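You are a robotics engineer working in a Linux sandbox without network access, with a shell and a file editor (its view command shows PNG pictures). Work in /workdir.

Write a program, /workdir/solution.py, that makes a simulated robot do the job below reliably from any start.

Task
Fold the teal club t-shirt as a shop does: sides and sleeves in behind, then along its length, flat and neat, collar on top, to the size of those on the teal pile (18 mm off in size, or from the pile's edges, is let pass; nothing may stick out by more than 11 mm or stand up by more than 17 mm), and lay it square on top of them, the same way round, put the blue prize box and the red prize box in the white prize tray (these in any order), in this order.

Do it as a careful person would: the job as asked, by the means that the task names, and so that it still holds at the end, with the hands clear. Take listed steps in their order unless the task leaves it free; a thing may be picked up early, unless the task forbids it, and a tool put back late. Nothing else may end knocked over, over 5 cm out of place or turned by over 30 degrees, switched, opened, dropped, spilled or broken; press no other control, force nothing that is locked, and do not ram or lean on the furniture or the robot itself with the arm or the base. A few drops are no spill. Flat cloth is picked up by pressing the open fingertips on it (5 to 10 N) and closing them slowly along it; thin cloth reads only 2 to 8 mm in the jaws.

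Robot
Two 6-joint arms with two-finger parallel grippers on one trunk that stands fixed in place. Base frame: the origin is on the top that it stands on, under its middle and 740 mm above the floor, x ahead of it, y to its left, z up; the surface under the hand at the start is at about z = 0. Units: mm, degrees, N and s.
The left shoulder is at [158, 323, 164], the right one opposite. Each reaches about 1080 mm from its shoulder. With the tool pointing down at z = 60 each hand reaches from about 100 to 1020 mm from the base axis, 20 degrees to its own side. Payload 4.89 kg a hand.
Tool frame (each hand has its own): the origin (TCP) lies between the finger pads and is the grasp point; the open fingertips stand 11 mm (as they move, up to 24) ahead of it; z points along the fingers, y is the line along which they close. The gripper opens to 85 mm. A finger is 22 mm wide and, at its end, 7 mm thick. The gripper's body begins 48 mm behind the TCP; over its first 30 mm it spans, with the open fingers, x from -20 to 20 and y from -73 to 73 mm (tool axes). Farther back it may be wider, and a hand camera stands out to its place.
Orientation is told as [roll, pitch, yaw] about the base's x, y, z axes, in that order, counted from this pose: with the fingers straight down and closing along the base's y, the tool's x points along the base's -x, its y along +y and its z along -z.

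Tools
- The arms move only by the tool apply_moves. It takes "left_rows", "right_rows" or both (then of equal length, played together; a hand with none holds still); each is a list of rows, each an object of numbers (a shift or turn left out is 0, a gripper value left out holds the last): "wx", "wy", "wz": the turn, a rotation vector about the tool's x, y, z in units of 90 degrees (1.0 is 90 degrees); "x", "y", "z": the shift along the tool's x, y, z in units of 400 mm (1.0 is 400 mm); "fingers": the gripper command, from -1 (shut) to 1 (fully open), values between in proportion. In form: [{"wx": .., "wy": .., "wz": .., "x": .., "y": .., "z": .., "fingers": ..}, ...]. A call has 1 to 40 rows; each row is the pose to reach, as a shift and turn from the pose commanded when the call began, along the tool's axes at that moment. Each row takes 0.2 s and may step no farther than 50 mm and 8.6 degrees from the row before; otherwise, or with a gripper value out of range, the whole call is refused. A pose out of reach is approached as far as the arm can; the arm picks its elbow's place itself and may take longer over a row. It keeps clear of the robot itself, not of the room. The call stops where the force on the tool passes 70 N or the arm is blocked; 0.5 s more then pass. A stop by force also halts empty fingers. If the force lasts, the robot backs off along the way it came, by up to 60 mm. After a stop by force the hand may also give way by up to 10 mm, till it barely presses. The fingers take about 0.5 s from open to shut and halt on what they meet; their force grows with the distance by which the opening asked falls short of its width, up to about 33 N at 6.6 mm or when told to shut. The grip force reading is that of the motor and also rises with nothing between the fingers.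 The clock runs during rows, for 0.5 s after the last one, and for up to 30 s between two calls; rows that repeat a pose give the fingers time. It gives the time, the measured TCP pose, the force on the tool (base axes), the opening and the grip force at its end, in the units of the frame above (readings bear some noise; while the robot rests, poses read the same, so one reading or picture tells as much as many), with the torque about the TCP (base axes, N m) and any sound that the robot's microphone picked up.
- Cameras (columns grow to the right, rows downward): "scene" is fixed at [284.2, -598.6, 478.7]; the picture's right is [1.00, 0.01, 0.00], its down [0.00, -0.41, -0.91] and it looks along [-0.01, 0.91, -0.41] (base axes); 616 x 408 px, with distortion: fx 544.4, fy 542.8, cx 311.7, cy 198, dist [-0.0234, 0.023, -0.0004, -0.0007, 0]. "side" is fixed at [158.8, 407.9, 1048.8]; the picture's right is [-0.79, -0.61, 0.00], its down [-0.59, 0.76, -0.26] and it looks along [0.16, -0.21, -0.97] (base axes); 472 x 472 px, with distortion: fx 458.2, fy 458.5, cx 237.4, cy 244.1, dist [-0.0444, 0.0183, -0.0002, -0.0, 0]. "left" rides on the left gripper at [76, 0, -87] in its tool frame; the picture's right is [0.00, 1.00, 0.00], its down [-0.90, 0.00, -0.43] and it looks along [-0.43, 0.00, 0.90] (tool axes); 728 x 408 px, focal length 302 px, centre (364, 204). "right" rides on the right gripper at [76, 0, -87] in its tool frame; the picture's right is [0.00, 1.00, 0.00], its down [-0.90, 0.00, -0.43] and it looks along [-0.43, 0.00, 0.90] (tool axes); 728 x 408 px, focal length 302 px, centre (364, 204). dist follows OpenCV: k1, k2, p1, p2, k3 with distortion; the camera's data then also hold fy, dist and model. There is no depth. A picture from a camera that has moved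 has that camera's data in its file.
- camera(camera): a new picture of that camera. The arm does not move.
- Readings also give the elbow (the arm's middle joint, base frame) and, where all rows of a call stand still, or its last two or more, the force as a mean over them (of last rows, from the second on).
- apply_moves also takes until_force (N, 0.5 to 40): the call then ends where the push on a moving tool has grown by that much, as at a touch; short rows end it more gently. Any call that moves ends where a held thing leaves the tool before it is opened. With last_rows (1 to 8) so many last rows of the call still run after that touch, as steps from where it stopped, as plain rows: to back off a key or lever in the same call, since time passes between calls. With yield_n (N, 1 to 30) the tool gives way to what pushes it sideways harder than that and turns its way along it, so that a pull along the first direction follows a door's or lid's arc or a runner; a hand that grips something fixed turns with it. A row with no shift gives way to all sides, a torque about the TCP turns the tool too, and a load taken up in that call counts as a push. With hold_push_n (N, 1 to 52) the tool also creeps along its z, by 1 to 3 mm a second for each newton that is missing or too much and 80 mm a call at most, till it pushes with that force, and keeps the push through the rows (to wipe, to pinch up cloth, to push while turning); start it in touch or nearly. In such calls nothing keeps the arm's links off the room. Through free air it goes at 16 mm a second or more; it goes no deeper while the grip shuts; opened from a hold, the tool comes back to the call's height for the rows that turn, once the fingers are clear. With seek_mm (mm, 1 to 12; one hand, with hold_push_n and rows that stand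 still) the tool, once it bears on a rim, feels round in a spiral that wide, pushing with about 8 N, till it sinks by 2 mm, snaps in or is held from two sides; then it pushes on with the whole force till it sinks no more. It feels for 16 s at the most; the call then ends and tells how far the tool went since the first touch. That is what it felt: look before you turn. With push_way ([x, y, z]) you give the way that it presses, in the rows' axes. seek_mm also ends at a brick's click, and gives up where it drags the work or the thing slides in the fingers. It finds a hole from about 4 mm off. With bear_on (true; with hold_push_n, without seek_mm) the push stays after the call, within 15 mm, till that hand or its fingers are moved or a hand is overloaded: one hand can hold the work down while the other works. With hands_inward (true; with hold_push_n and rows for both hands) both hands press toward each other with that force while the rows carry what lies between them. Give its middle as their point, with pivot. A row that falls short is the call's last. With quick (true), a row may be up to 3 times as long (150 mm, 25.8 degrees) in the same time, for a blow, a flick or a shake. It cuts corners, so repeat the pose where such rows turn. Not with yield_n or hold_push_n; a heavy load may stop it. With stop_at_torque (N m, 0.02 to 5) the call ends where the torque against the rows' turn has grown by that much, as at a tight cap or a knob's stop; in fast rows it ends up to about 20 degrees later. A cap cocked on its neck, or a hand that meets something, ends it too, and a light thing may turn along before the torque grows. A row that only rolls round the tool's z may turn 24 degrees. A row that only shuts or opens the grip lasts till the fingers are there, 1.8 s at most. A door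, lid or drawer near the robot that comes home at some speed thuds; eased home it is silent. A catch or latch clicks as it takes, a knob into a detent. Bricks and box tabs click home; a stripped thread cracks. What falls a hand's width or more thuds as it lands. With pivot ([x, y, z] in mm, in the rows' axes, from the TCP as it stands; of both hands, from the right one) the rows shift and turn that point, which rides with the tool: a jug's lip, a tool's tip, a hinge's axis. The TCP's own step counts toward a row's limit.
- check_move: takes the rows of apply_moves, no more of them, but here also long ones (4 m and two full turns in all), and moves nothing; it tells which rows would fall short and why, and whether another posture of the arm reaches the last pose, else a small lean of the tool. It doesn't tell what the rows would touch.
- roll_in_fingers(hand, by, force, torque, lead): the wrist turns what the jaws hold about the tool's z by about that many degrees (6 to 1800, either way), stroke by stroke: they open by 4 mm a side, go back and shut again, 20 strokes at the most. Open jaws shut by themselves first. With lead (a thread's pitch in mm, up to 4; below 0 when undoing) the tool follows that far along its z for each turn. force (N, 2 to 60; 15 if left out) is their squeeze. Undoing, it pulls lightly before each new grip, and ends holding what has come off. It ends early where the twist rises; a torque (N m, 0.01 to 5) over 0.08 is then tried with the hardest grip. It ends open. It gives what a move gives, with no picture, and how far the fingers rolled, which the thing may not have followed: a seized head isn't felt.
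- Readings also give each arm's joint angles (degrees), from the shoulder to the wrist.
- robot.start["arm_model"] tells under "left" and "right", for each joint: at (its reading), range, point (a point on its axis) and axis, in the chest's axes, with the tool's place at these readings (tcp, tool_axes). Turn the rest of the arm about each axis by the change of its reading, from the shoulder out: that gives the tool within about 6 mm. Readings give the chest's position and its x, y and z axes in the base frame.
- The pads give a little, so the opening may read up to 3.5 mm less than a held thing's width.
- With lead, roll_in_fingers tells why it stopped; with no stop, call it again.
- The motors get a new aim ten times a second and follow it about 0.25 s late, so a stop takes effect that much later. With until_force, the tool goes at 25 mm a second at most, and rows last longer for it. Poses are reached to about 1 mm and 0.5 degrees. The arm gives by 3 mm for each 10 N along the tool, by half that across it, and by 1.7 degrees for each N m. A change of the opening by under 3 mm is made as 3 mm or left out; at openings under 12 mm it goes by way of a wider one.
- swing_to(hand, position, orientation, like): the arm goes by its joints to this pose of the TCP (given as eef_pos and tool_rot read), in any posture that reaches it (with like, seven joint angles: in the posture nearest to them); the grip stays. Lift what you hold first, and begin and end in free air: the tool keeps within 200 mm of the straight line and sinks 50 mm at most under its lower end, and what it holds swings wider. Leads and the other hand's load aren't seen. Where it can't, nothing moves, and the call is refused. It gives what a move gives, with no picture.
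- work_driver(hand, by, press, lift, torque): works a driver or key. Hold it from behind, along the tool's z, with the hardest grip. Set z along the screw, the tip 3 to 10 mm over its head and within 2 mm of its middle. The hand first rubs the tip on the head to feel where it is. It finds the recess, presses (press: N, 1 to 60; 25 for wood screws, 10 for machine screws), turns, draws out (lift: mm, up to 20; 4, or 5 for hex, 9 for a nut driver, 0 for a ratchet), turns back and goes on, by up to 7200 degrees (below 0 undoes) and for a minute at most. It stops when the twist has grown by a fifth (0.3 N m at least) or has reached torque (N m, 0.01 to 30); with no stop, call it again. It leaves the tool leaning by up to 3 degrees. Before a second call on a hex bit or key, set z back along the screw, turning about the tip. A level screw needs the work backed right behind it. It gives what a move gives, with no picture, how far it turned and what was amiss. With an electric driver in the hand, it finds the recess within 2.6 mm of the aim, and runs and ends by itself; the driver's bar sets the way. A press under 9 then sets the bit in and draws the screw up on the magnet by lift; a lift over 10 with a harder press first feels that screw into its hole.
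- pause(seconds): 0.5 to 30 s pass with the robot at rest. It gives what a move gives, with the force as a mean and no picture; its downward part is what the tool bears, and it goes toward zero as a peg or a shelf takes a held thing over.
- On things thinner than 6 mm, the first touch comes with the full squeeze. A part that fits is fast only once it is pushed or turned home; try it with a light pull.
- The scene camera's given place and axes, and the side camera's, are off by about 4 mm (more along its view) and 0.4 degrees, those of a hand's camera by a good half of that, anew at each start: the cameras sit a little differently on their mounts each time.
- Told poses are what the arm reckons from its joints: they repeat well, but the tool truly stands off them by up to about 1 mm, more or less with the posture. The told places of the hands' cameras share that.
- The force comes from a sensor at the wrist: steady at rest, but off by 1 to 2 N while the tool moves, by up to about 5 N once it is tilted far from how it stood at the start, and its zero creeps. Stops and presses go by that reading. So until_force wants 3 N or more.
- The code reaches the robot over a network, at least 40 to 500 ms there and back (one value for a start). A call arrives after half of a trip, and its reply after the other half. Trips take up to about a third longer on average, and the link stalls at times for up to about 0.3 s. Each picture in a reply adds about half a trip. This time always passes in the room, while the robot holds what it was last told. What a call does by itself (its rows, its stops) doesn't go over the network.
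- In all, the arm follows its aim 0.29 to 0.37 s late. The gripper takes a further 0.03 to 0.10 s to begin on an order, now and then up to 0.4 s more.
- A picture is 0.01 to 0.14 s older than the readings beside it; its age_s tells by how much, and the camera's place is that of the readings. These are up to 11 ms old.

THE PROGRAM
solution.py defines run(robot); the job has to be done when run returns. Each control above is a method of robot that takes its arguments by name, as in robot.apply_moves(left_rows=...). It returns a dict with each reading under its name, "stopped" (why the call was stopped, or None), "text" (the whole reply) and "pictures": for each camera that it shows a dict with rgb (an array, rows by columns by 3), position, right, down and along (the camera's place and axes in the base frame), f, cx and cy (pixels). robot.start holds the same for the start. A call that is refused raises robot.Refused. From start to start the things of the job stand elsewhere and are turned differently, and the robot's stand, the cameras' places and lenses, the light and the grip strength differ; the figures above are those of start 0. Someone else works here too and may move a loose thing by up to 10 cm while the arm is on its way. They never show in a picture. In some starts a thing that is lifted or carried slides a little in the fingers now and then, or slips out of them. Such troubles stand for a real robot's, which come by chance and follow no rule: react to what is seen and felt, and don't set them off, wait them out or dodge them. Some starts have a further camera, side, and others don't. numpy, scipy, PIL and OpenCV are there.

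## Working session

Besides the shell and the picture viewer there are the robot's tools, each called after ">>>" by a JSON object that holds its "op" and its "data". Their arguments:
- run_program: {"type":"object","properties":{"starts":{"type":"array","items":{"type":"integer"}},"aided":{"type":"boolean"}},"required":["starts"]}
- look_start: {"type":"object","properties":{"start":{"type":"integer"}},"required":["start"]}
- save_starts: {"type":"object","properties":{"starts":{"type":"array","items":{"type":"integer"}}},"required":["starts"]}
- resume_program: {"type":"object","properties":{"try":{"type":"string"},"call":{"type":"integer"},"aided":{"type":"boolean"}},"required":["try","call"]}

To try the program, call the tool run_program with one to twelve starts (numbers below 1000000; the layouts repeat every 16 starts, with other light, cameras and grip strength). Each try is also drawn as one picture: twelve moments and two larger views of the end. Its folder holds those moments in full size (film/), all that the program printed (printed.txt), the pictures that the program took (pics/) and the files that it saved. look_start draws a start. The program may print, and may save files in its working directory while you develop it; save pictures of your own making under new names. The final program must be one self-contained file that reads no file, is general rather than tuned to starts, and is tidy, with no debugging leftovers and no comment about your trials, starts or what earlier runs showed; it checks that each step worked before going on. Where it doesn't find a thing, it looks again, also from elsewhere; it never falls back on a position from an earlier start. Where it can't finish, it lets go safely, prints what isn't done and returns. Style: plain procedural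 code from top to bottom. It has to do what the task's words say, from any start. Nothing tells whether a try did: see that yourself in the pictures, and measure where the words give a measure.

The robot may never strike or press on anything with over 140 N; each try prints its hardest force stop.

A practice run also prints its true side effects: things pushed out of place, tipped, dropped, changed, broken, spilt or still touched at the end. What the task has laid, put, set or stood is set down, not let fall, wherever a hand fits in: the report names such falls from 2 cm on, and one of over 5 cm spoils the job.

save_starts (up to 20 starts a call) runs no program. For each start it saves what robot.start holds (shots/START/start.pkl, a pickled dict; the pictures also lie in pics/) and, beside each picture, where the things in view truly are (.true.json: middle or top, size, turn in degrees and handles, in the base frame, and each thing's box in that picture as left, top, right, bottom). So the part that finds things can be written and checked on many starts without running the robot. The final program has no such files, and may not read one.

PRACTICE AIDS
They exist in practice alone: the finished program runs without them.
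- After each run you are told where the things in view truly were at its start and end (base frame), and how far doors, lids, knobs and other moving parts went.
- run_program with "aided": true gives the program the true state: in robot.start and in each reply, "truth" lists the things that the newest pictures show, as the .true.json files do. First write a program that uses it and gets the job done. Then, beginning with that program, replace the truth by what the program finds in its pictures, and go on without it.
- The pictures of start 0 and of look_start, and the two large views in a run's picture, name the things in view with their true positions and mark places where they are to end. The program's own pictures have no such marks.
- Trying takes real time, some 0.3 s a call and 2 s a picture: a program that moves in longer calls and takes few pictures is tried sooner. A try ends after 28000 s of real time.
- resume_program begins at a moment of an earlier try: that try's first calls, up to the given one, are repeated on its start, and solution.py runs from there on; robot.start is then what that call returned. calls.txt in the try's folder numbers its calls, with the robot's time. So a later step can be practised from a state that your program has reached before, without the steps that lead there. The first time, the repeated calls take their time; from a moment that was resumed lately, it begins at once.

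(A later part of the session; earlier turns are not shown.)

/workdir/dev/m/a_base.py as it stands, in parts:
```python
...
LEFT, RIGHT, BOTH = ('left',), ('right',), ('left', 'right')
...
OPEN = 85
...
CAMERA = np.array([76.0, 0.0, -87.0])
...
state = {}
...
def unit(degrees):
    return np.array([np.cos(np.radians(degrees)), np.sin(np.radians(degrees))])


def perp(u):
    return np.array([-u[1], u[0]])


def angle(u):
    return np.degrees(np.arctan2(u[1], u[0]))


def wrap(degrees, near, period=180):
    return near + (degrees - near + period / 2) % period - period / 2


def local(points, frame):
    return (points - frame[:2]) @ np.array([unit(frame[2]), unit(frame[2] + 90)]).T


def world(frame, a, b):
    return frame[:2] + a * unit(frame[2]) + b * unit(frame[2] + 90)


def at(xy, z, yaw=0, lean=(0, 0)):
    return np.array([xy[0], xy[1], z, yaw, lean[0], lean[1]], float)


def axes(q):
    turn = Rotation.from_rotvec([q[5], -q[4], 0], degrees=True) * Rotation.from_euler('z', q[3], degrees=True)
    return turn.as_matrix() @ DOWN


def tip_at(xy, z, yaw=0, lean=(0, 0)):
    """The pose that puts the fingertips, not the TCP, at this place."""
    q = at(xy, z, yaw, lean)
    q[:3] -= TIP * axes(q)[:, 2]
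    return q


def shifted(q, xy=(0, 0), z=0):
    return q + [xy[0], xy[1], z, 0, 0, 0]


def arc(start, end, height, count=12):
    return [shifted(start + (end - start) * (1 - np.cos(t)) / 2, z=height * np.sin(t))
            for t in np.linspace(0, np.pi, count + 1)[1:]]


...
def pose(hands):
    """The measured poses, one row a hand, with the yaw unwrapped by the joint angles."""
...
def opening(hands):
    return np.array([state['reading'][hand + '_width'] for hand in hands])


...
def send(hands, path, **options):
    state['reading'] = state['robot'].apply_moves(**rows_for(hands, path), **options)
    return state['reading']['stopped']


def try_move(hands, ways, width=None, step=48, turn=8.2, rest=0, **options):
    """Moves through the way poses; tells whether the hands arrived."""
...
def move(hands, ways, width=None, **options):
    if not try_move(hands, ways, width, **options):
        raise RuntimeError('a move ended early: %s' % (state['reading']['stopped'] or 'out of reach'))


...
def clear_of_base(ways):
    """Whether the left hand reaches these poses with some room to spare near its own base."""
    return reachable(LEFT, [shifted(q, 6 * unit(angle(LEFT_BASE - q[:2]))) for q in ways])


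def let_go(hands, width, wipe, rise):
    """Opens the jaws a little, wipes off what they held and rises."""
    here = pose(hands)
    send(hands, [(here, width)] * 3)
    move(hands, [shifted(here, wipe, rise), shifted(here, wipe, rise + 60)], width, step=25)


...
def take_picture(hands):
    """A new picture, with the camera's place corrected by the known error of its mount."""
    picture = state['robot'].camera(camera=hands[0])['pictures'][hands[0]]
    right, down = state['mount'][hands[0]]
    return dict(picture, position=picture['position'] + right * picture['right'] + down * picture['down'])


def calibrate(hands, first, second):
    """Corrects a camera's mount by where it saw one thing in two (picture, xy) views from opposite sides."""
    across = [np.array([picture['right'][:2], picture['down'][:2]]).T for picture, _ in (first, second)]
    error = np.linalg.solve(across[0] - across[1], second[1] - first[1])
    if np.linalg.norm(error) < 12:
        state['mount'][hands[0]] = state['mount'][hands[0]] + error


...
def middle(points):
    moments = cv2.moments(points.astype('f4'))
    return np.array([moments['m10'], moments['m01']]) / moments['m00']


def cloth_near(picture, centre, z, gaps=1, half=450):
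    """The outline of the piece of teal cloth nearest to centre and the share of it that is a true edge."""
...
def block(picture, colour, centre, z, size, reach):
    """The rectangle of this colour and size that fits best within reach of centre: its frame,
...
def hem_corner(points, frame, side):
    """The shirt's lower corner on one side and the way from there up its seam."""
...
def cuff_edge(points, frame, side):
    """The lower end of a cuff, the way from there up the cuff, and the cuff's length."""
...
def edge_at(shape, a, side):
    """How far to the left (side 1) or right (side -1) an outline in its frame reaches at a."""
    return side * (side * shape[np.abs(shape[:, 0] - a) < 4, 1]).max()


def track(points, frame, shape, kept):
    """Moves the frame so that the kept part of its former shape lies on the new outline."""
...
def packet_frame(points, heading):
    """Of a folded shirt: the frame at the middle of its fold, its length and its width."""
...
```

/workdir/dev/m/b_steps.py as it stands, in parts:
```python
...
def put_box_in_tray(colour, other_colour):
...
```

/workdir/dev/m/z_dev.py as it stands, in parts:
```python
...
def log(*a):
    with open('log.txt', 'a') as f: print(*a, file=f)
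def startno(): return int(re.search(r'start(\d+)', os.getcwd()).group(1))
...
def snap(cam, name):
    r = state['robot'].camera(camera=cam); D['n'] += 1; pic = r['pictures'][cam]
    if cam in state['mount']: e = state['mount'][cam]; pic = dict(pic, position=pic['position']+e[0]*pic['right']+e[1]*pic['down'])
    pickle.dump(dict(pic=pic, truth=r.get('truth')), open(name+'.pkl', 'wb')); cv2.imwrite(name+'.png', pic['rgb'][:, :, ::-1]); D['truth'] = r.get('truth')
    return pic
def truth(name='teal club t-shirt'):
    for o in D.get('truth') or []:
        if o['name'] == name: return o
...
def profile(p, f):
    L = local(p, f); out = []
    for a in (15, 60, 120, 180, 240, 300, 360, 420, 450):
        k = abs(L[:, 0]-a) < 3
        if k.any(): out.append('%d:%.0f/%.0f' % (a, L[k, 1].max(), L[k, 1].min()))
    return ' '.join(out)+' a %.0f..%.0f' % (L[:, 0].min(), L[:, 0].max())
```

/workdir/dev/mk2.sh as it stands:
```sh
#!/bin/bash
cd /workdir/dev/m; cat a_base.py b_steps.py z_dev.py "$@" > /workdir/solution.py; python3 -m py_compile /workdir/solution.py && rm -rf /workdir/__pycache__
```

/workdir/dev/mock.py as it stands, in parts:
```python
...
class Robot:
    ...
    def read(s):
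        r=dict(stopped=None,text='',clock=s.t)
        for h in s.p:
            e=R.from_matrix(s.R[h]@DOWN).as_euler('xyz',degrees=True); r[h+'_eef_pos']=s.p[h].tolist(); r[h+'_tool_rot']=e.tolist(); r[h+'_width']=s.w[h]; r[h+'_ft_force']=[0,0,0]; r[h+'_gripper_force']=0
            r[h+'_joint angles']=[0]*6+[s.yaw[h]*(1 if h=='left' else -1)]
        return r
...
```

View /workdir/v/t.png

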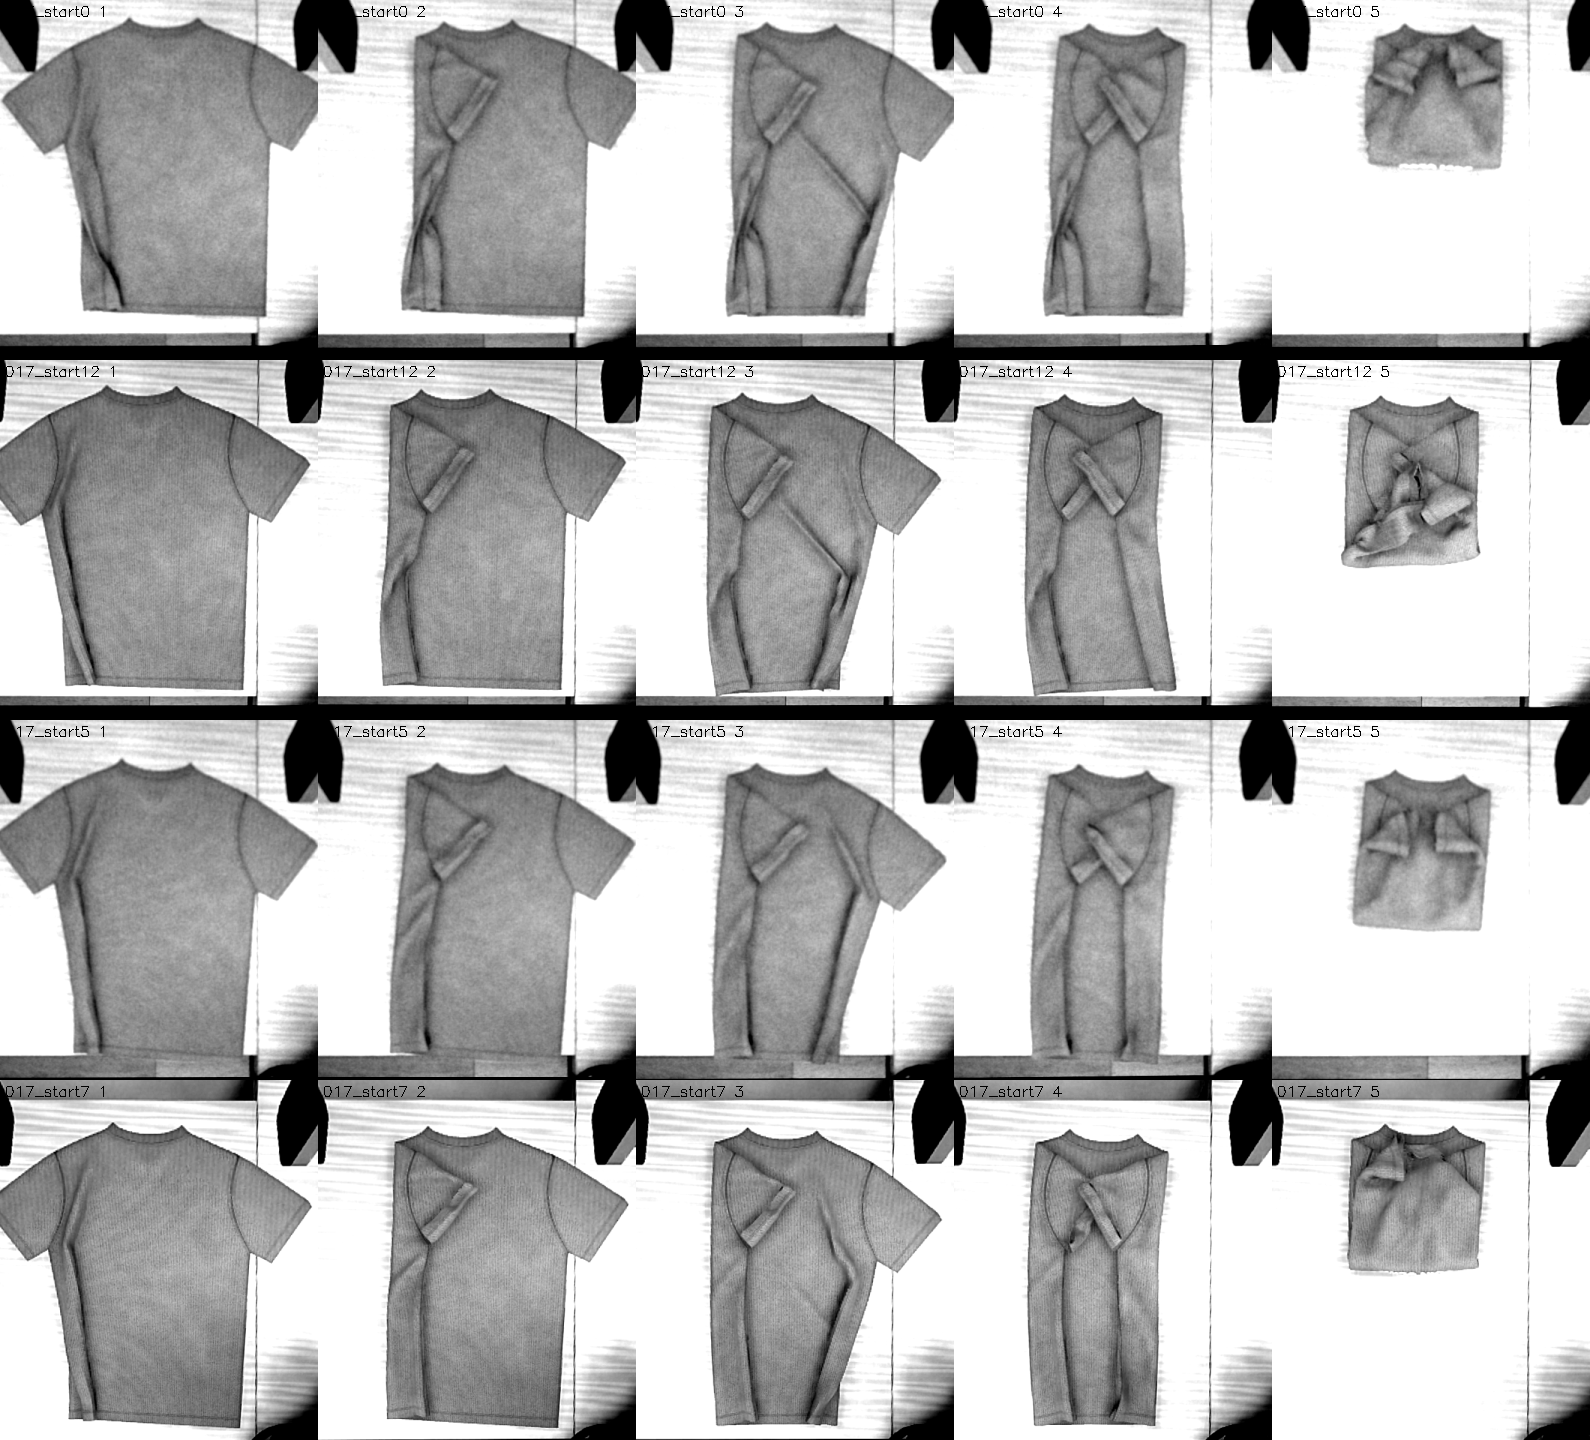

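```bash
cd /workdir/dev; grep -n "def hem_op" -A12 act3.py; cat > t5.py <<'E'
import glob,pickle,time
exec(open('/workdir/dev/m/a_base.py').read())
ims=[]
for f in sorted(glob.glob('/workdir/runs/020*/p*put_box_in_tray.pkl')):
    D=pickle.load(open(f,'rb')); T=[o for o in D['truth'] if o['name']=='white prize tray']
    pic=D['pic']; c=np.array(T[0]['centre'][:2]) if T else np.array([310.,220])
    for z in (25,35):
        t=time.time(); fr,fit,seen=block(pic,'white',c+[30,-20],z,(171,113),110)
        print(f[14:26],z,(fr[:2]-c).round(),fr[2]-T[0]['yaw']%180 if T else None,round(fit,2),round(seen,2),round(time.time()-t,2),end=' | ')
    print(); ims.append(cv2.resize(pic['rgb'][:,:,::-1],None,fx=.5,fy=.5))
while len(ims)%4: ims.append(ims[0]*0)
cv2.imwrite('/workdir/v/t.png',np.vstack([np.hstack(ims[i:i+4]) for i in range(0,len(ims),4)]))
E
python3 t5.py; grep -h "^l4\|PROF\|[0-9]*:[0-9]*/-" /workdir/runs/017*/log.txt | grep -v "^\[" | cut -c1-170 | head -30
```

```text
15:def hem_op(p,f,s,wipe,allow=17,z_end=9,lean=0):
16-    u=unit(f[2]); v=perp(u); c,e1,e2=hem_corner(p,u,s); n=perp(e1)*np.sign(perp(e1)@e2)
17-    yaw=wrap(angle(e1),0 if s>0 else 180)
18-    if s<0: move('left',at((340,570),200,yaw),29)
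19-    for a,t in ((14,0),(12,15),(10,25),(10,32),(20,32),(30,32),(40,32),(55,32)):
20-        lift=11*np.sin(np.radians(t))
21-        q=tipped(c+e1*a+n*20,7+lift,yaw,t,f[2]+180); e=tipped(world(f,a,s*(2*HALF-145.5+allow)),z_end+lift,wrap(f[2],yaw),t,f[2]+180)
22-        up=q.copy(); up[2]+=50; m=q.copy(); m[2]-=7
23-        if safe([up,m]+arc(q,e,40,4)): break
24-    log('hem',s,c,a,t,nip2(q))
25-    move('left',arc(pose('left'),e,42,10),step=30)
26-    snap('left','hold%d'%S['n'])
27-    let_go('left',20,np.r_[-s*v*wipe[0],wipe[1]])
020_start1/p 25 [-4. 31.] 4.0 0.65 0.74 0.39 | 020_start1/p 35 [ -5. -46.] -1.0 0.74 0.5 0.4 | 
020_start10/ 25 [-7. 36.] 3.0 0.48 0.77 0.34 | 020_start10/ 35 [-4. 30.] 2.0 0.56 0.7 0.38 | 
020_start11/ 25 [-5. 33.] 1.0 0.58 0.75 0.37 | 020_start11/ 35 [-3. 26.] 2.0 0.56 0.66 0.34 | 
020_start13/ 25 [-2. 30.] 0.0 0.56 0.75 0.39 | 020_start13/ 35 [11. 21.] -12.0 0.48 0.67 0.34 | 
020_start13/ 25 [2. 1.] -4.0 0.39 0.66 0.36 | 020_start13/ 35 [  6. -26.] -5.0 0.31 0.73 0.38 | 
020_start2/p 25 [-6. 34.] 5.0 0.57 0.77 0.37 | 020_start2/p 35 [ 9. 26.] -10.0 0.52 0.68 0.34 | 
020_start4/p 25 [-4. 28.] 3.0 0.59 0.71 0.37 | 020_start4/p 35 [14. 30.] -14.0 0.41 0.72 0.32 | 
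020_start6/p 25 [-7. 35.] 5.0 0.58 0.78 0.36 | 020_start6/p 35 [ 9. 27.] -12.0 0.52 0.69 0.38 | 
020_start6/p 25 [-3.  5.] -2.0 0.5 0.65 0.34 | 020_start6/p 35 [ 23. -16.] -79.0 0.37 0.72 0.36 | 
020_start7/p 25 [-4. 30.] 4.0 0.56 0.78 0.36 | 020_start7/p 35 [-2. 22.] 2.0 0.59 0.68 0.37 | 
frame [188.2 637.2  -1.3] 15:124/-178 60:128/-178 120:129/-178 180:137/-178 240:151/-178 300:229/-233 360:259/-270 420:184/-204 450:134/-154 a -1..489
frame [186.6 636.4  -0.9] 15:124/-177 60:123/-178 120:112/-179 180:105/-179 240:106/-179 300:105/-233 360:107/-269 420:108/-209 450:108/-150 a -0..486
frame [183.1 625.2   1.3] 15:122/-106 60:123/-112 120:113/-130 180:106/-148 240:108/-163 300:106/-244 360:104/-259 420:99/-182 450:97/-129 a 0..486
l4 {'name': 'teal club t-shirt', 'centre': [436.0, 629.0, 7.0], 'corners': [[183.0, 522.0, 13.0], [637.0, 514.0, 4.0], [650.0, 724.0, 7.0], [184.0, 752.0, 4.0]], 'top_z':
frame [1.812e+02 6.280e+02 3.000e-01] 15:121/-108 60:121/-110 120:112/-111 180:107/-108 240:110/-105 300:108/-103 360:103/-109 420:99/-113 450:95/-113 a 4..485
BASE2 72 300:112/-112 360:114/-114 420:99/-112 450:98/-111 a 248..485
frame [166.  678.4  -1.7] 15:113/-181 60:117/-182 120:121/-182 180:135/-182 240:149/-182 300:227/-234 360:267/-272 420:192/-209 450:151/-175 a -0..498
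frame [164.1 677.2  -1.1] 15:114/-180 60:119/-181 120:120/-182 180:115/-183 240:110/-183 300:109/-235 360:110/-272 420:110/-211 450:110/-171 a 1..495
frame [156.8 653.8   2.9] 15:113/-92 60:118/-103 120:119/-122 180:117/-143 240:114/-160 300:110/-246 360:107/-262 420:101/-190 450:99/-142 a 1..497
l4 {'name': 'teal club t-shirt', 'centre': [415.0, 664.0, 7.0], 'corners': [[155.0, 763.0, 7.0], [169.0, 531.0, 12.0], [619.0, 555.0, 5.0], [627.0, 765.0, 6.0]], 'top_z':
frame [155.5 655.4   2.2] 15:111/-123 60:117/-119 120:120/-111 180:118/-106 240:115/-103 300:111/-103 360:107/-110 420:100/-115 450:97/-118 a 0..495
BASE2 78 240:117/-108 300:110/-106 360:107/-111 420:101/-113 450:99/-115 a 212..494
frame [149.  677.2  -4.4] 15:100/-180 60:104/-179 120:114/-179 180:126/-180 240:143/-179 300:226/-234 360:250/-271 420:179/-203 450:134/-159 a -1..491
frame [147.8 676.1  -4. ] 15:103/-179 60:108/-179 120:110/-179 180:108/-180 240:107/-180 300:104/-234 360:102/-271 420:106/-214 450:106/-156 a 0..488
frame [142.9 666.2  -2.2] 15:103/-103 60:107/-106 120:110/-119 180:109/-135 240:108/-153 300:105/-236 360:102/-258 420:100/-182 450:100/-133 a -2..490
l4 {'name': 'teal club t-shirt', 'centre': [400.0, 655.0, 7.0], 'corners': [[139.0, 563.0, 11.0], [599.0, 534.0, 6.0], [619.0, 742.0, 7.0], [148.0, 771.0, 2.0]], 'top_z':
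frame [141.8 668.   -2.7] 15:102/-106 60:107/-107 120:109/-106 180:110/-105 240:109/-104 300:106/-104 360:102/-108 420:99/-110 450:98/-112 a -1..489
BASE2 74 240:108/-106 300:107/-106 360:101/-109 420:99/-110 450:98/-109 a 217..479
frame [140.7 681.7  -3. ] 15:103/-180 60:106/-181 120:115/-181 180:127/-181 240:142/-181 300:225/-235 360:254/-273 420:184/-216 450:139/-163 a -2..494
frame [139.5 680.4  -2.5] 15:104/-179 60:108/-180 120:109/-180 180:112/-182 240:108/-182 300:109/-235 360:110/-273 420:110/-213 450:111/-163 a -1..491
frame [1.359e+02 6.626e+02 3.000e-01] 15:103/-98 60:107/-100 120:110/-121 180:111/-141 240:111/-158 300:110/-241 360:109/-257 420:106/-184 450:105/-134 a -1..491
l4 {'name': 'teal club t-shirt', 'centre': [391.0, 664.0, 7.0], 'corners': [[135.0, 563.0, 6.0], [592.0, 547.0, 3.0], [606.0, 758.0, 4.0], [135.0, 765.0, 2.0]], 'top_z': 
frame [ 1.341e+02  6.647e+02 -3.000e-01] 15:102/-99 60:106/-100 120:110/-103 180:112/-103 240:113/-102 300:112/-103 360:109/-110 420:106/-115 450:102/-118 a 0..491
BASE2 78 300:108/-106 360:108/-110 420:107/-114 450:105/-115 a 254..499
```

View /workdir/v/t.png

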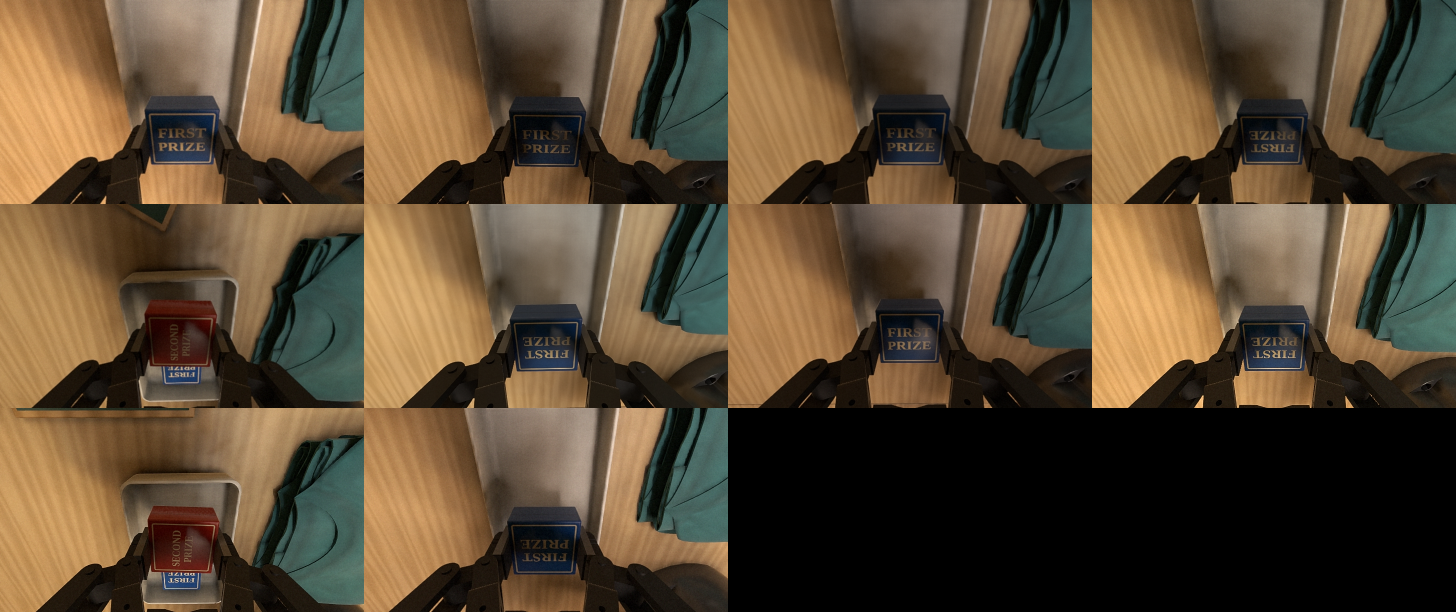

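```bash
cd /workdir/dev/m; cp b_steps.py b_steps_020.txt; cat > b_steps.py <<'E'


# ---------------------------------------------------------------- the pile, the tray and the boxes

TRAY = (171, 113)             # outside, as seen from above
BOX, BOX_ON_EDGE = (54, 54), (56, 30)
BLOCKS = {'white': ([TRAY], 25), 'red': ([BOX, BOX_ON_EDGE], 20), 'blue': ([BOX, BOX_ON_EDGE], 20)}
LEFT_ASIDE = at((100, 900), 320)
RIGHT_ASIDE = at((400, -60), 300)


def look_from(xy, yaw=0, tilt=10):
    """A picture from the right hand's camera standing above xy; at a tilt of 25 it looks straight down."""
    q = at(xy, 420, yaw, -tilt * unit(yaw))
    q[:3] -= axes(q) @ CAMERA
    try_move(RIGHT, [q], OPEN, rest=2)
    return take_picture(RIGHT)


def find_pile(z=22):
    """The frame at the middle of the top shirt's fold, its length and its width."""
    for stand in ((130, 190), (260, 120), (260, -100)):
        for _ in range(2):
            stand = np.array(stand, float)
            points, edge = cloth_near(look_from(stand, tilt=25), stand, z, gaps=15, half=320)
            if points is None:
                break
            if edge > 0.97:
                frame, length, width = packet_frame(points, 0)
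                if 180 < length < 300 and 160 < width < 270:
                    return frame, length, width
            stand = middle(points) + [50, 0]
    raise RuntimeError('the pile is not to be seen')


def best_block(picture, colour, centre, reach):
    """The frame and size of the tray or box of this colour, or None."""
    sizes, z = BLOCKS[colour]
    fits = [(*block(picture, colour, centre, z, size, reach), size) for size in sizes]
    frame, fit, seen, size = max(fits, key=lambda found: found[1] * (found[2] > 0.8))
    return (frame, size) if fit > 0.72 and seen > 0.8 else None


def find_blocks(colours):
    """Looks from one place after another till it has seen the things of all these colours."""
    found = {}
    for stand in ((190, 90), (190, 210), (220, -50), (330, 140), (330, -150), (350, 270), (130, 100)):
        picture = look_from(stand)
        for colour in colours:
            found[colour] = found.get(colour) or best_block(picture, colour, np.add(stand, (130.0, 0)), 240)
        if all(found.values()):
            return [found[colour] for colour in colours]
    raise RuntimeError('not to be seen: the %s thing' % ' and the '.join(c for c in colours if not found[c]))


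def calibrate_right_camera():
    (tray, _), = find_blocks(['white'])
    views = []
    for yaw in (170, 0):
        picture = look_from(tray[:2], yaw)
        views.append((picture, block(picture, 'white', tray[:2], 35, TRAY, 25)[0][:2]))
    calibrate(RIGHT, *views)


# ---------------------------------------------------------------- folding

ROLL = 17                     # cloth that a side fold takes up in its bend
SMALL = [(22, 9), (24, 11), (29, 20), (36, 22)]
P = dict(cuff=SMALL, seam=SMALL, hem=SMALL, al=0.65, d=10, tilt=45, order='hem', seam_a=14, seam_wipe=(20, 8), seam_tilt=0,
         seam_more=0, sleeve_z=12, hem_end=490, hem_wipe=(25, 10), hem_tilt=0, scoop=(50, 12))


def overview(centre, z=3, gaps=1):
    """The outline of the shirt near centre, seen by the left hand from high up."""
    x = min(state['shirt'][0] - 20, centre[0] - 20, 410)
    high = at((x, centre[1]), 490, 0, (-max(9.5 - 0.09 * (centre[0] - 20 - x), 0), 0))
    here = pose(LEFT)[0]
    move(LEFT, [shifted(high, z=-160)] * int(here[0] > x + 20 and here[2] < 400) + [high], OPEN, rest=2)
    picture = take_picture(LEFT)
    points, _ = cloth_near(picture, centre, z, gaps)
    if points is None:
        raise RuntimeError('the shirt is not to be seen')
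    return points, picture


def find_shirt():
    """The frame of the spread shirt, at the middle of its hem; also corrects the left camera's mount."""
    state['shirt'] = np.array([400.0, 640.0])
    for _ in range(2):
        state['shirt'] = middle(overview(state['shirt'])[0]) + (10, 0)
    centre = state['shirt']
    move(LEFT, [at(centre + (20, 0), 520, 160, 15 * unit(-20))], OPEN, rest=2)
    opposite = take_picture(LEFT)
    points, picture = overview(centre)
    frame = np.r_[centre, 0]
    moved = track(cloth_near(opposite, centre, 3)[0], frame, local(points, frame), np.ones(len(points), bool))
    calibrate(LEFT, (picture, frame[:2]), (opposite, moved[:2]))
    points, _ = overview(centre)
    frame = np.r_[centre - (260, 0), 0]
    for _ in range(2):
        hem = (hem_corner(points, frame, 1)[0] + hem_corner(points, frame, -1)[0]) / 2
        cuffs = (cuff_edge(points, frame, 1)[0] + cuff_edge(points, frame, -1)[0]) / 2
        frame = np.r_[hem, angle(cuffs - hem)]
    state['outline'], state['frame'] = points, frame


def look_again(kept):
    """Looks at the shirt anew and follows its frame by the part of the outline that was left alone."""
    shape = local(state['outline'], state['frame'])
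    state['outline'], _ = overview(state['shirt'])
    state['frame'] = track(state['outline'], state['frame'], shape, kept(*shape.T))
    return local(state['outline'], state['frame'])


def pinch(q, width):
    """Presses the open fingertips on the cloth and shuts them; tells whether they hold both layers."""
    move(LEFT, [shifted(q, z=50), q], width)
    here = pose(LEFT)[0]
    closing = [width] * 5 + [17, 12] * (width < 27) + [0] * 2
    send(LEFT, [(here, w) for w in closing], hold_push_n=8, push_way=[float(-x) for x in axes(here)[2]])
    if np.interp(state['reading']['left_gripper_force'], (10, 20), (3.4, 2.6)) < opening(LEFT)[0] < 12:
        return True
    let_go(LEFT, width, (0, 0), 15)
    return False


def draw_back():
    """Lets go of a pinched edge along the fingers, so that it falls flat."""
    back = -30 * axes(pose(LEFT)[0])[:, 2]
    let_go(LEFT, 20, back[:2], back[2])


def fold_sleeve(side, fold):
    """Turns a sleeve, and the side below it, in over the line b = fold."""
    for width, inset in P['cuff']:
        frame = state['frame']
        low, way, length = cuff_edge(state['outline'], frame, side)
        inward = -side * perp(way)
        spot = low + P['al'] * length * way + inset * inward
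        if pinch(tip_at(spot, 7, angle(way)), width):
            break
        look_again(lambda a, b: side * b < 60)
    else:
        raise RuntimeError('a cuff could not be pinched')
    a, b = np.array([279, 219]) + P['al'] * np.array([101, 59]) + (inset + width / 2) * unit(-60)
    end = tip_at(world(frame, a + P['d'], 2 * fold - side * (b - ROLL)), P['sleeve_z'] + 4 * (side < 0),
                 frame[2] - side * 30, P['tilt'] * unit(frame[2] + side * 60))
    move(LEFT, arc(pose(LEFT)[0], end, 95), step=30)
    take_picture(LEFT)
    draw_back()


def fold_side(side, fold, half_body):
    """Turns the lower end of a side in over the line b = fold."""
    for width, inset in P['seam']:
        frame = state['frame']
        point, way = hem_corner(state['outline'], frame, side)
        yaw = angle(way) + 180 * (side < 0)
        if side < 0:
            move(LEFT, [at((340, 570), 200, yaw)], width)
        for further, tilt in ((0, 0), (0, 15), (0, 25), (0, 32), (15, 32), (30, 32), (45, 32)):
            a, lean, z = P['seam_a'] + further, -tilt * unit(frame[2]), 11 * np.sin(np.radians(tilt))
            start = tip_at(point + a * way - side * inset * perp(way), 7 + z, yaw, lean)
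            b = 2 * fold - side * (half_body - inset - width / 2 - ROLL + P['seam_more'])
            end = tip_at(world(frame, a, b), 9 + z + 0.1 * P['seam_tilt'], wrap(frame[2], yaw), lean + P['seam_tilt'] * unit(frame[2] + side * 90))
            if clear_of_base([shifted(start, z=50), shifted(start, z=-7)] + arc(start, end, 42, 4)):
                break
        if pinch(start, width):
            break
        look_again(lambda a, b: side * b < 60)
    else:
        raise RuntimeError('a side could not be pinched')
    move(LEFT, arc(pose(LEFT)[0], end, 42, 10), step=30)
    take_picture(LEFT)
    if P['seam_tilt']:
        draw_back()
    else:
        let_go(LEFT, 20, -P['seam_wipe'][0] * unit(frame[2] + side * 90), P['seam_wipe'][1])


def fold_sides(width):
    shape = local(state['outline'], state['frame'])
    half_body = (edge_at(shape, 120, 1) - edge_at(shape, 120, -1)) / 2
    for side in (1, -1):
        kept = (lambda a, b: b < 60) if side > 0 else (lambda a, b: b > -50)
        for op in (('hem', 'sleeve') if P['order'] == 'hem' else ('sleeve', 'hem')):
            a = 50 if op == 'hem' else 340
            fold = width / 2 if side > 0 else np.clip(edge_at(shape, a, 1) - width, -width / 2 - 10, -width / 2 + 10)
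            if op == 'sleeve':
                fold_sleeve(side, fold)
            elif max(side * (edge_at(shape, a, side) - fold) for a in (15, 60, 120)) > 9:
                fold_side(side, fold, half_body)
            else:
                continue
            shape = look_again(kept)


HEM_PATH = ((40, 25), (70, 32), (110, 35), (160, 35), (220, 38), (290, 42), (380, 45))


def fold_in_half():
    """Draws the hem, low over the shirt, up to the collar."""
    for width, inset in P['hem']:
        frame = state['frame']
        shape = local(state['outline'], frame)
        low, high = [(edge_at(shape, a, 1) + edge_at(shape, a, -1)) / 2 for a in (20, 430)]
        hem = np.median(shape[(np.abs(shape[:, 1] - low) < 15) & (shape[:, 0] < 60), 0])
        yaw, aside = frame[2] + 90, unit(frame[2] - 90)
        move(LEFT, [at((330, 640), 200, yaw)], width)
        for tilt in (0, 8, 16, 24, 32):
            start = tip_at(world(frame, hem + inset, low), 7 + 11 * np.sin(np.radians(tilt)), yaw, tilt * aside)
            if clear_of_base([shifted(start, z=50), shifted(start, z=-7)]):
                break
        if pinch(start, width):
            break
        look_again(lambda a, b: a > 150)
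    else:
        raise RuntimeError('the hem could not be pinched')
    end = P['hem_end'] - inset - width / 2
    move(LEFT, [tip_at(world(frame, a, np.interp(a, (0, 450), (low, high))), z, yaw,
                       tilt * max(1 - a / 200, 0) * aside - P['hem_tilt'] * (a > 400) * unit(frame[2]))
                for a, z in HEM_PATH + ((end, 28),)], step=35)
    take_picture(LEFT)
    let_go(LEFT, 20, P['hem_wipe'][0] * unit(frame[2]), P['hem_wipe'][1])
    move(LEFT, [at(world(frame, 300, 0), 250, yaw)])


# ---------------------------------------------------------------- laying the shirt on the pile

MEETING = np.array([530.0, 430.0])        # both hands reach a shirt that lies here
HANDS_APART = 116
# Way of the held fold: a and z over the pile's fold, the leans of both hands that keep the arms clear of
# their bases and the mast, and the share of the sideways lean that follows the pile's place.
LAYING = np.array([(322, 305, 0, -3, 0, 3, 0), (242, 285, 0, -3, 0, 3, 0), (207, 262, 0, -3, 0, 3, 0),
                   (162, 222, 6, 3, -1, 7, 0.1), (117, 175, 11, 1, -3, 4, 0.4), (72, 125, 21, 7, -14, 2, 0.8),
                   (37, 85, 20, 9, -27, -1, 0.9), (15, 58, 25, 5, -32, -6, 0.75)])


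def find_packet(centre, heading):
    return packet_frame(overview(centre, z=10, gaps=15)[0], heading)


def slide_packet(frame, heading):
    """Slides and turns the folded shirt, under the open fingertips, to where both hands reach it."""
    centre = world(frame, 115, 0)
    move(LEFT, [at(centre, 120, frame[2]), at(centre, 34, frame[2])], OPEN)
    send(LEFT, [(pose(LEFT), OPEN)] * 6, hold_push_n=5)
    start = pose(LEFT)[0]
    end = at(MEETING, start[2], heading)
    send(LEFT, [(start + (end - start) * min(i / 24, 1), OPEN) for i in range(1, 27)], hold_push_n=5)
    move(LEFT, [shifted(pose(LEFT)[0], z=80)])


def both_at(xy, z, heading, left_lean, right_lean):
    """Both hands side by side on a fold, their cameras turned outward."""
    across = HANDS_APART / 2 * unit(heading + 90)
    return np.array([tip_at(xy - across, z, heading - 270, left_lean), tip_at(xy + across, z, heading - 90, right_lean)])


def scoop(frame):
    """Takes the folded shirt by its fold with both hands; tells whether they hold all its layers."""
    width, inset = P['scoop']
    ahead, across = unit(frame[2]), unit(frame[2] + 90)
    grasp = both_at(world(frame, inset, 0), 0, frame[2], 5 * ahead + 3 * across, 18 * ahead - 3 * across)
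    grasp[:, 2] += (width / 2 + 7) * np.sin(np.radians([5, 18])) + 8
    move(LEFT, [pose(LEFT)[0] - [0, 0, 160, 40, 0, 0], shifted(grasp[0], z=170)], width)
    move(RIGHT, [at(grasp[1, :2] - (0, 200), 260, grasp[1, 3], grasp[1, 4:]), shifted(grasp[1], z=170)], width)
    move(BOTH, [shifted(grasp, z=70), grasp], width)
    send(BOTH, [(pose(BOTH), w) for w in [width] * 6 + [0] * 2], hold_push_n=7)
    return opening(BOTH).min() > 5.5


def lay_on_pile(frame, pile):
    """Lifts the shirt by its fold till it hangs, and lays it down on the pile from the collar on."""
    leans = pose(BOTH)[:, 4:]
    lift = [both_at(world(frame, a, 0), z, frame[2], *leans) for a, z in ((15, 50), (30, 120), (40, 200), (-10, 295))]
    move(BOTH, lift, step=35, rest=1)
    take_picture(RIGHT)
    sideways = (pile[:2] - (-50, 200)) @ (0.27, 0.45) * np.array([0, 1])
    ways = [both_at(world(pile, row[0], 0), row[1], pile[2] + 180, *(row[2:6].reshape(2, 2) + row[6] * sideways))
            for row in LAYING]
    start, end = world(frame, -10, 0), world(pile, LAYING[0, 0], 0)
    move(BOTH, [both_at(start + s * (end - start), 295 + 10 * s, np.interp(s, (0, 0.8), (frame[2], pile[2] + 180)),
                        *((1 - s) * leans + s * ways[0][:, 4:])) for s in np.linspace(0, 1, 7)[1:]], step=35, rest=3)
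    take_picture(RIGHT)
    take_picture(LEFT)
    move(BOTH, ways[1:], step=25, turn=5)
    let_go(BOTH, 30, -18 * unit(pile[2]), 10)
    move(BOTH, [shifted(ways[-3], z=50), shifted(ways[-4], z=50), shifted(ways[2], z=30), ways[0]], step=40)
    move(RIGHT, [RIGHT_ASIDE], OPEN)
    move(LEFT, [at((430, 400), 320), at((330, 760), 320), LEFT_ASIDE], OPEN)


# ---------------------------------------------------------------- the prize boxes

GRASP_Z, CARRY_Z = 32, 74


def take_box(colour, box, size, other):
    """Takes a box by two sides that are clear of the other box; tells whether it is held."""
    yaws = [wrap(box[2], 45)] + [wrap(box[2] + 90, 45)] * (size == BOX)
    yaw = max(yaws, key=lambda yaw: abs(unit(yaw) @ (other - box)[:2]))
    move(RIGHT, [at(box[:2], 110, yaw)], OPEN, rest=2)
    found = best_block(take_picture(RIGHT), colour, box[:2], 25)
    if not found:
        return False
    box = found[0]
    grasp = at(box[:2], GRASP_Z + 14 * (size != BOX), wrap(box[2], yaw, 90))
    move(RIGHT, [shifted(grasp, z=36)], 78)
    if try_move(RIGHT, [grasp], 78, step=6, until_force=8):
        send(RIGHT, [(grasp, 0)] * 3)
        if 18 < opening(RIGHT)[0] < 58 and try_move(RIGHT, [shifted(grasp, z=CARRY_Z - GRASP_Z)], step=15):
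            if opening(RIGHT)[0] > 18:
                return True
    release_box()
    return False


def set_down(above):
    """Carries the held box there and lowers it till it touches; returns how far it came down."""
    if try_move(RIGHT, [above], step=25, turn=6, rest=1) and opening(RIGHT)[0] > 18:
        try_move(RIGHT, [shifted(above, z=-58)], step=4, until_force=4)
    return above[2] - pose(RIGHT)[0, 2]


def release_box():
    here = pose(RIGHT)[0]
    width = min(max(opening(RIGHT)[0], 50) + 14, OPEN)
    send(RIGHT, [(here, width)] * 3)
    move(RIGHT, [shifted(here, z=40), at(here[:2], 160, here[3])], width, step=20)


def in_tray(box, tray):
    return bool(np.all(np.abs(local(box[:2], tray)) < np.divide(TRAY, 2) - 18))


def put_boxes_in_tray():
    for _ in range(9):
        (tray, _), *boxes = find_blocks(['white', 'blue', 'red'])
        outside = [i for i in (0, 1) if not in_tray(boxes[i][0], tray)]
        if not outside:
            return
        (box, size), (other, _) = boxes[outside[0]], boxes[1 - outside[0]]
        if not take_box(('blue', 'red')[outside[0]], box, size, other):
            continue
        tray[2] = wrap(tray[2], 90)
        end = -np.sign(local(other[:2], tray)[0]) if in_tray(other, tray) else 1
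        taken = pose(RIGHT)[0]
        above = at(world(tray, 40 * end, 0), taken[2], tray[2])
        if set_down(above) < 25 and opening(RIGHT)[0] > 18:
            move(RIGHT, [above], step=15)
            set_down(taken)
        release_box()
    raise RuntimeError('the boxes could not be put in the tray')
E
sed -i 's/def shifted(q, xy=(0, 0), z=0):/def shifted(q, xy=(0, 0), z=0):/' a_base.py
cat > x2.py <<'E'
_pinch = pinch
def pinch(q, width):
    move(LEFT, [shifted(q, z=50)], width); snap('left', 'hover%03d' % D['n'])
    ok = _pinch(q, width); log('PINCH', width, ok, opening(LEFT), state['reading']['left_gripper_force']); return ok
def base(name, *more): log(name, D['n'], {k: v.tolist() for k, v in state['mount'].items()}, state['frame'].tolist(), state['shirt'].tolist(), [np.asarray(m).tolist() for m in more])
def run(robot):
    state.update(robot=robot, reading=robot.start, mount={'left': np.zeros(2), 'right': np.zeros(2)})
    k = [0, 2, 3, 5, 7, 10, 11, 12].index(startno() % 16)
    big = [(29, 20), (36, 22), (42, 26)]
    P.update([dict(),
              dict(seam_wipe=(28, 8), seam_a=40, hem=big),
              dict(seam_tilt=30, seam_a=30, hem_end=505),
              dict(seam=big, seam_wipe=(30, 9), hem=big, hem_end=505),
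              dict(seam_wipe=(15, 15), seam_more=8, hem_wipe=(15, 12)),
              dict(order='sleeve', seam_a=50, seam_wipe=(15, 10)),
              dict(order='sleeve', seam_a=30, seam_tilt=30, hem_end=505, hem=big),
              dict(order='sleeve', d=20, al=0.85, seam_a=50, seam_wipe=(20, 8), hem_end=475)][k])
    log(P)
    try:
        move(LEFT, [LEFT_ASIDE], OPEN)
        calibrate_right_camera(); log('MOUNT', state['mount'])
        pile, length, width = find_pile()
        T = max((o for o in D['truth'] if o['name'].startswith('folded')), key=lambda o: o['centre'][2])
        log('PILE', T, local(pile[:2], np.r_[T['centre'][:2], T['yaw']+90]).round(1), round(pile[2]-T['yaw']-90, 1), length, width)
        move(RIGHT, [RIGHT_ASIDE])
        move(LEFT, [at((330, 760), 330)])
        find_shirt(); log('MOUNT', state['mount'], 'FRAME', state['frame'], profile(state['outline'], state['frame']))
        fold_sides(210); base('BASE1', pile)
        fold_in_half()
        frame, length, width = find_packet(world(state['frame'], 360, 0), state['frame'][2]); log('PACKET', frame, length, width); base('BASE2', pile, frame)
        slide_packet(frame, 138)
        frame, length, width = find_packet(MEETING, 126); log('PACKET', frame, length, width); base('BASE3', pile, frame)
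        log('SCOOP', scoop(frame), opening(BOTH))
        lay_on_pile(frame, pile); snap('scene', 'k9')
        look_from((130, 190), tilt=25); snap('right', 'end'); log('END', truth())
        look_from((330, 190), 0, 55); snap('right', 'e1')
    except RuntimeError as e:
        log('FAIL', e); print('FAIL', e); return
    try:
        put_boxes_in_tray()
    except RuntimeError as e:
        log('FAIL', e); print('FAIL', e)
E
cd /workdir; bash dev/mk2.sh x2.py; python3 dev/mock.py 0 40
```

```text
PIC p14_fold_side [55] 
PIC p15_overview [60] 
PINCH 22 True [3.6] 0
PIC p16_fold_sleeve [66] 
PIC p17_overview [70] 
BASE1 70 {'left': [0.07648482466519374, -0.45788608638015765], 'right': [0.0, 0.0]} [190.13468468683823, 625.2496267466935, -0.04966911875306084] [448.6342053732732, 624.7101886150425] [[-32.345551961
PINCH 22 True [3.6] 0
PIC p18_fold_in_half [78] 
PIC p19_overview [83] 
PACKET [2.55133515e+02 6.24776150e+02 1.74961061e-01] 425.1797100800272 356.35066960369005
BASE2 83 {'left': [0.07648482466519374, -0.45788608638015765], 'right': [0.0, 0.0]} [190.13468468683823, 625.2496267466935, -0.04966911875306084] [448.6342053732732, 624.7101886150425] [[-32.345551961
PIC p20_overview [89] 
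PACKET [604.16057964 406.38040058 112.18808191] 529.0621141558975 283.82807672685004
BASE3 89 {'left': [0.07648482466519374, -0.45788608638015765], 'right': [0.0, 0.0]} [190.13468468683823, 625.2496267466935, -0.04966911875306084] [448.6342053732732, 624.7101886150425] [[-32.345551961
SCOOP True [7.2 7.2]
PIC p21_lay_on_pile [96] 
PIC p22_lay_on_pile [98] 
PIC p23_lay_on_pile [99] 
PIC p24_look_from [108] 
END None
PIC p25_look_from [111] 
PIC p26_look_from [114] 
PIC p27_take_box [116] 
PIC p28_look_from [126] 
PIC p29_take_box [128] 
PIC p30_look_from [138] 
PIC p31_take_box [140] 
PIC p32_look_from [150] 
PIC p33_take_box [152] 
PIC p34_look_from [162] 
PIC p35_take_box [164] 
PIC p36_look_from [174] 
PIC p37_take_box [176] 
PIC p38_look_from [186] 
PIC p39_take_box [188] 
PIC p40_look_from [198] 
PIC p41_take_box [200] 
PIC p42_look_from [210] 
PIC p43_take_box [212] 
FAIL the boxes could not be put in the tray
FAIL the boxes could not be put in the tray
```

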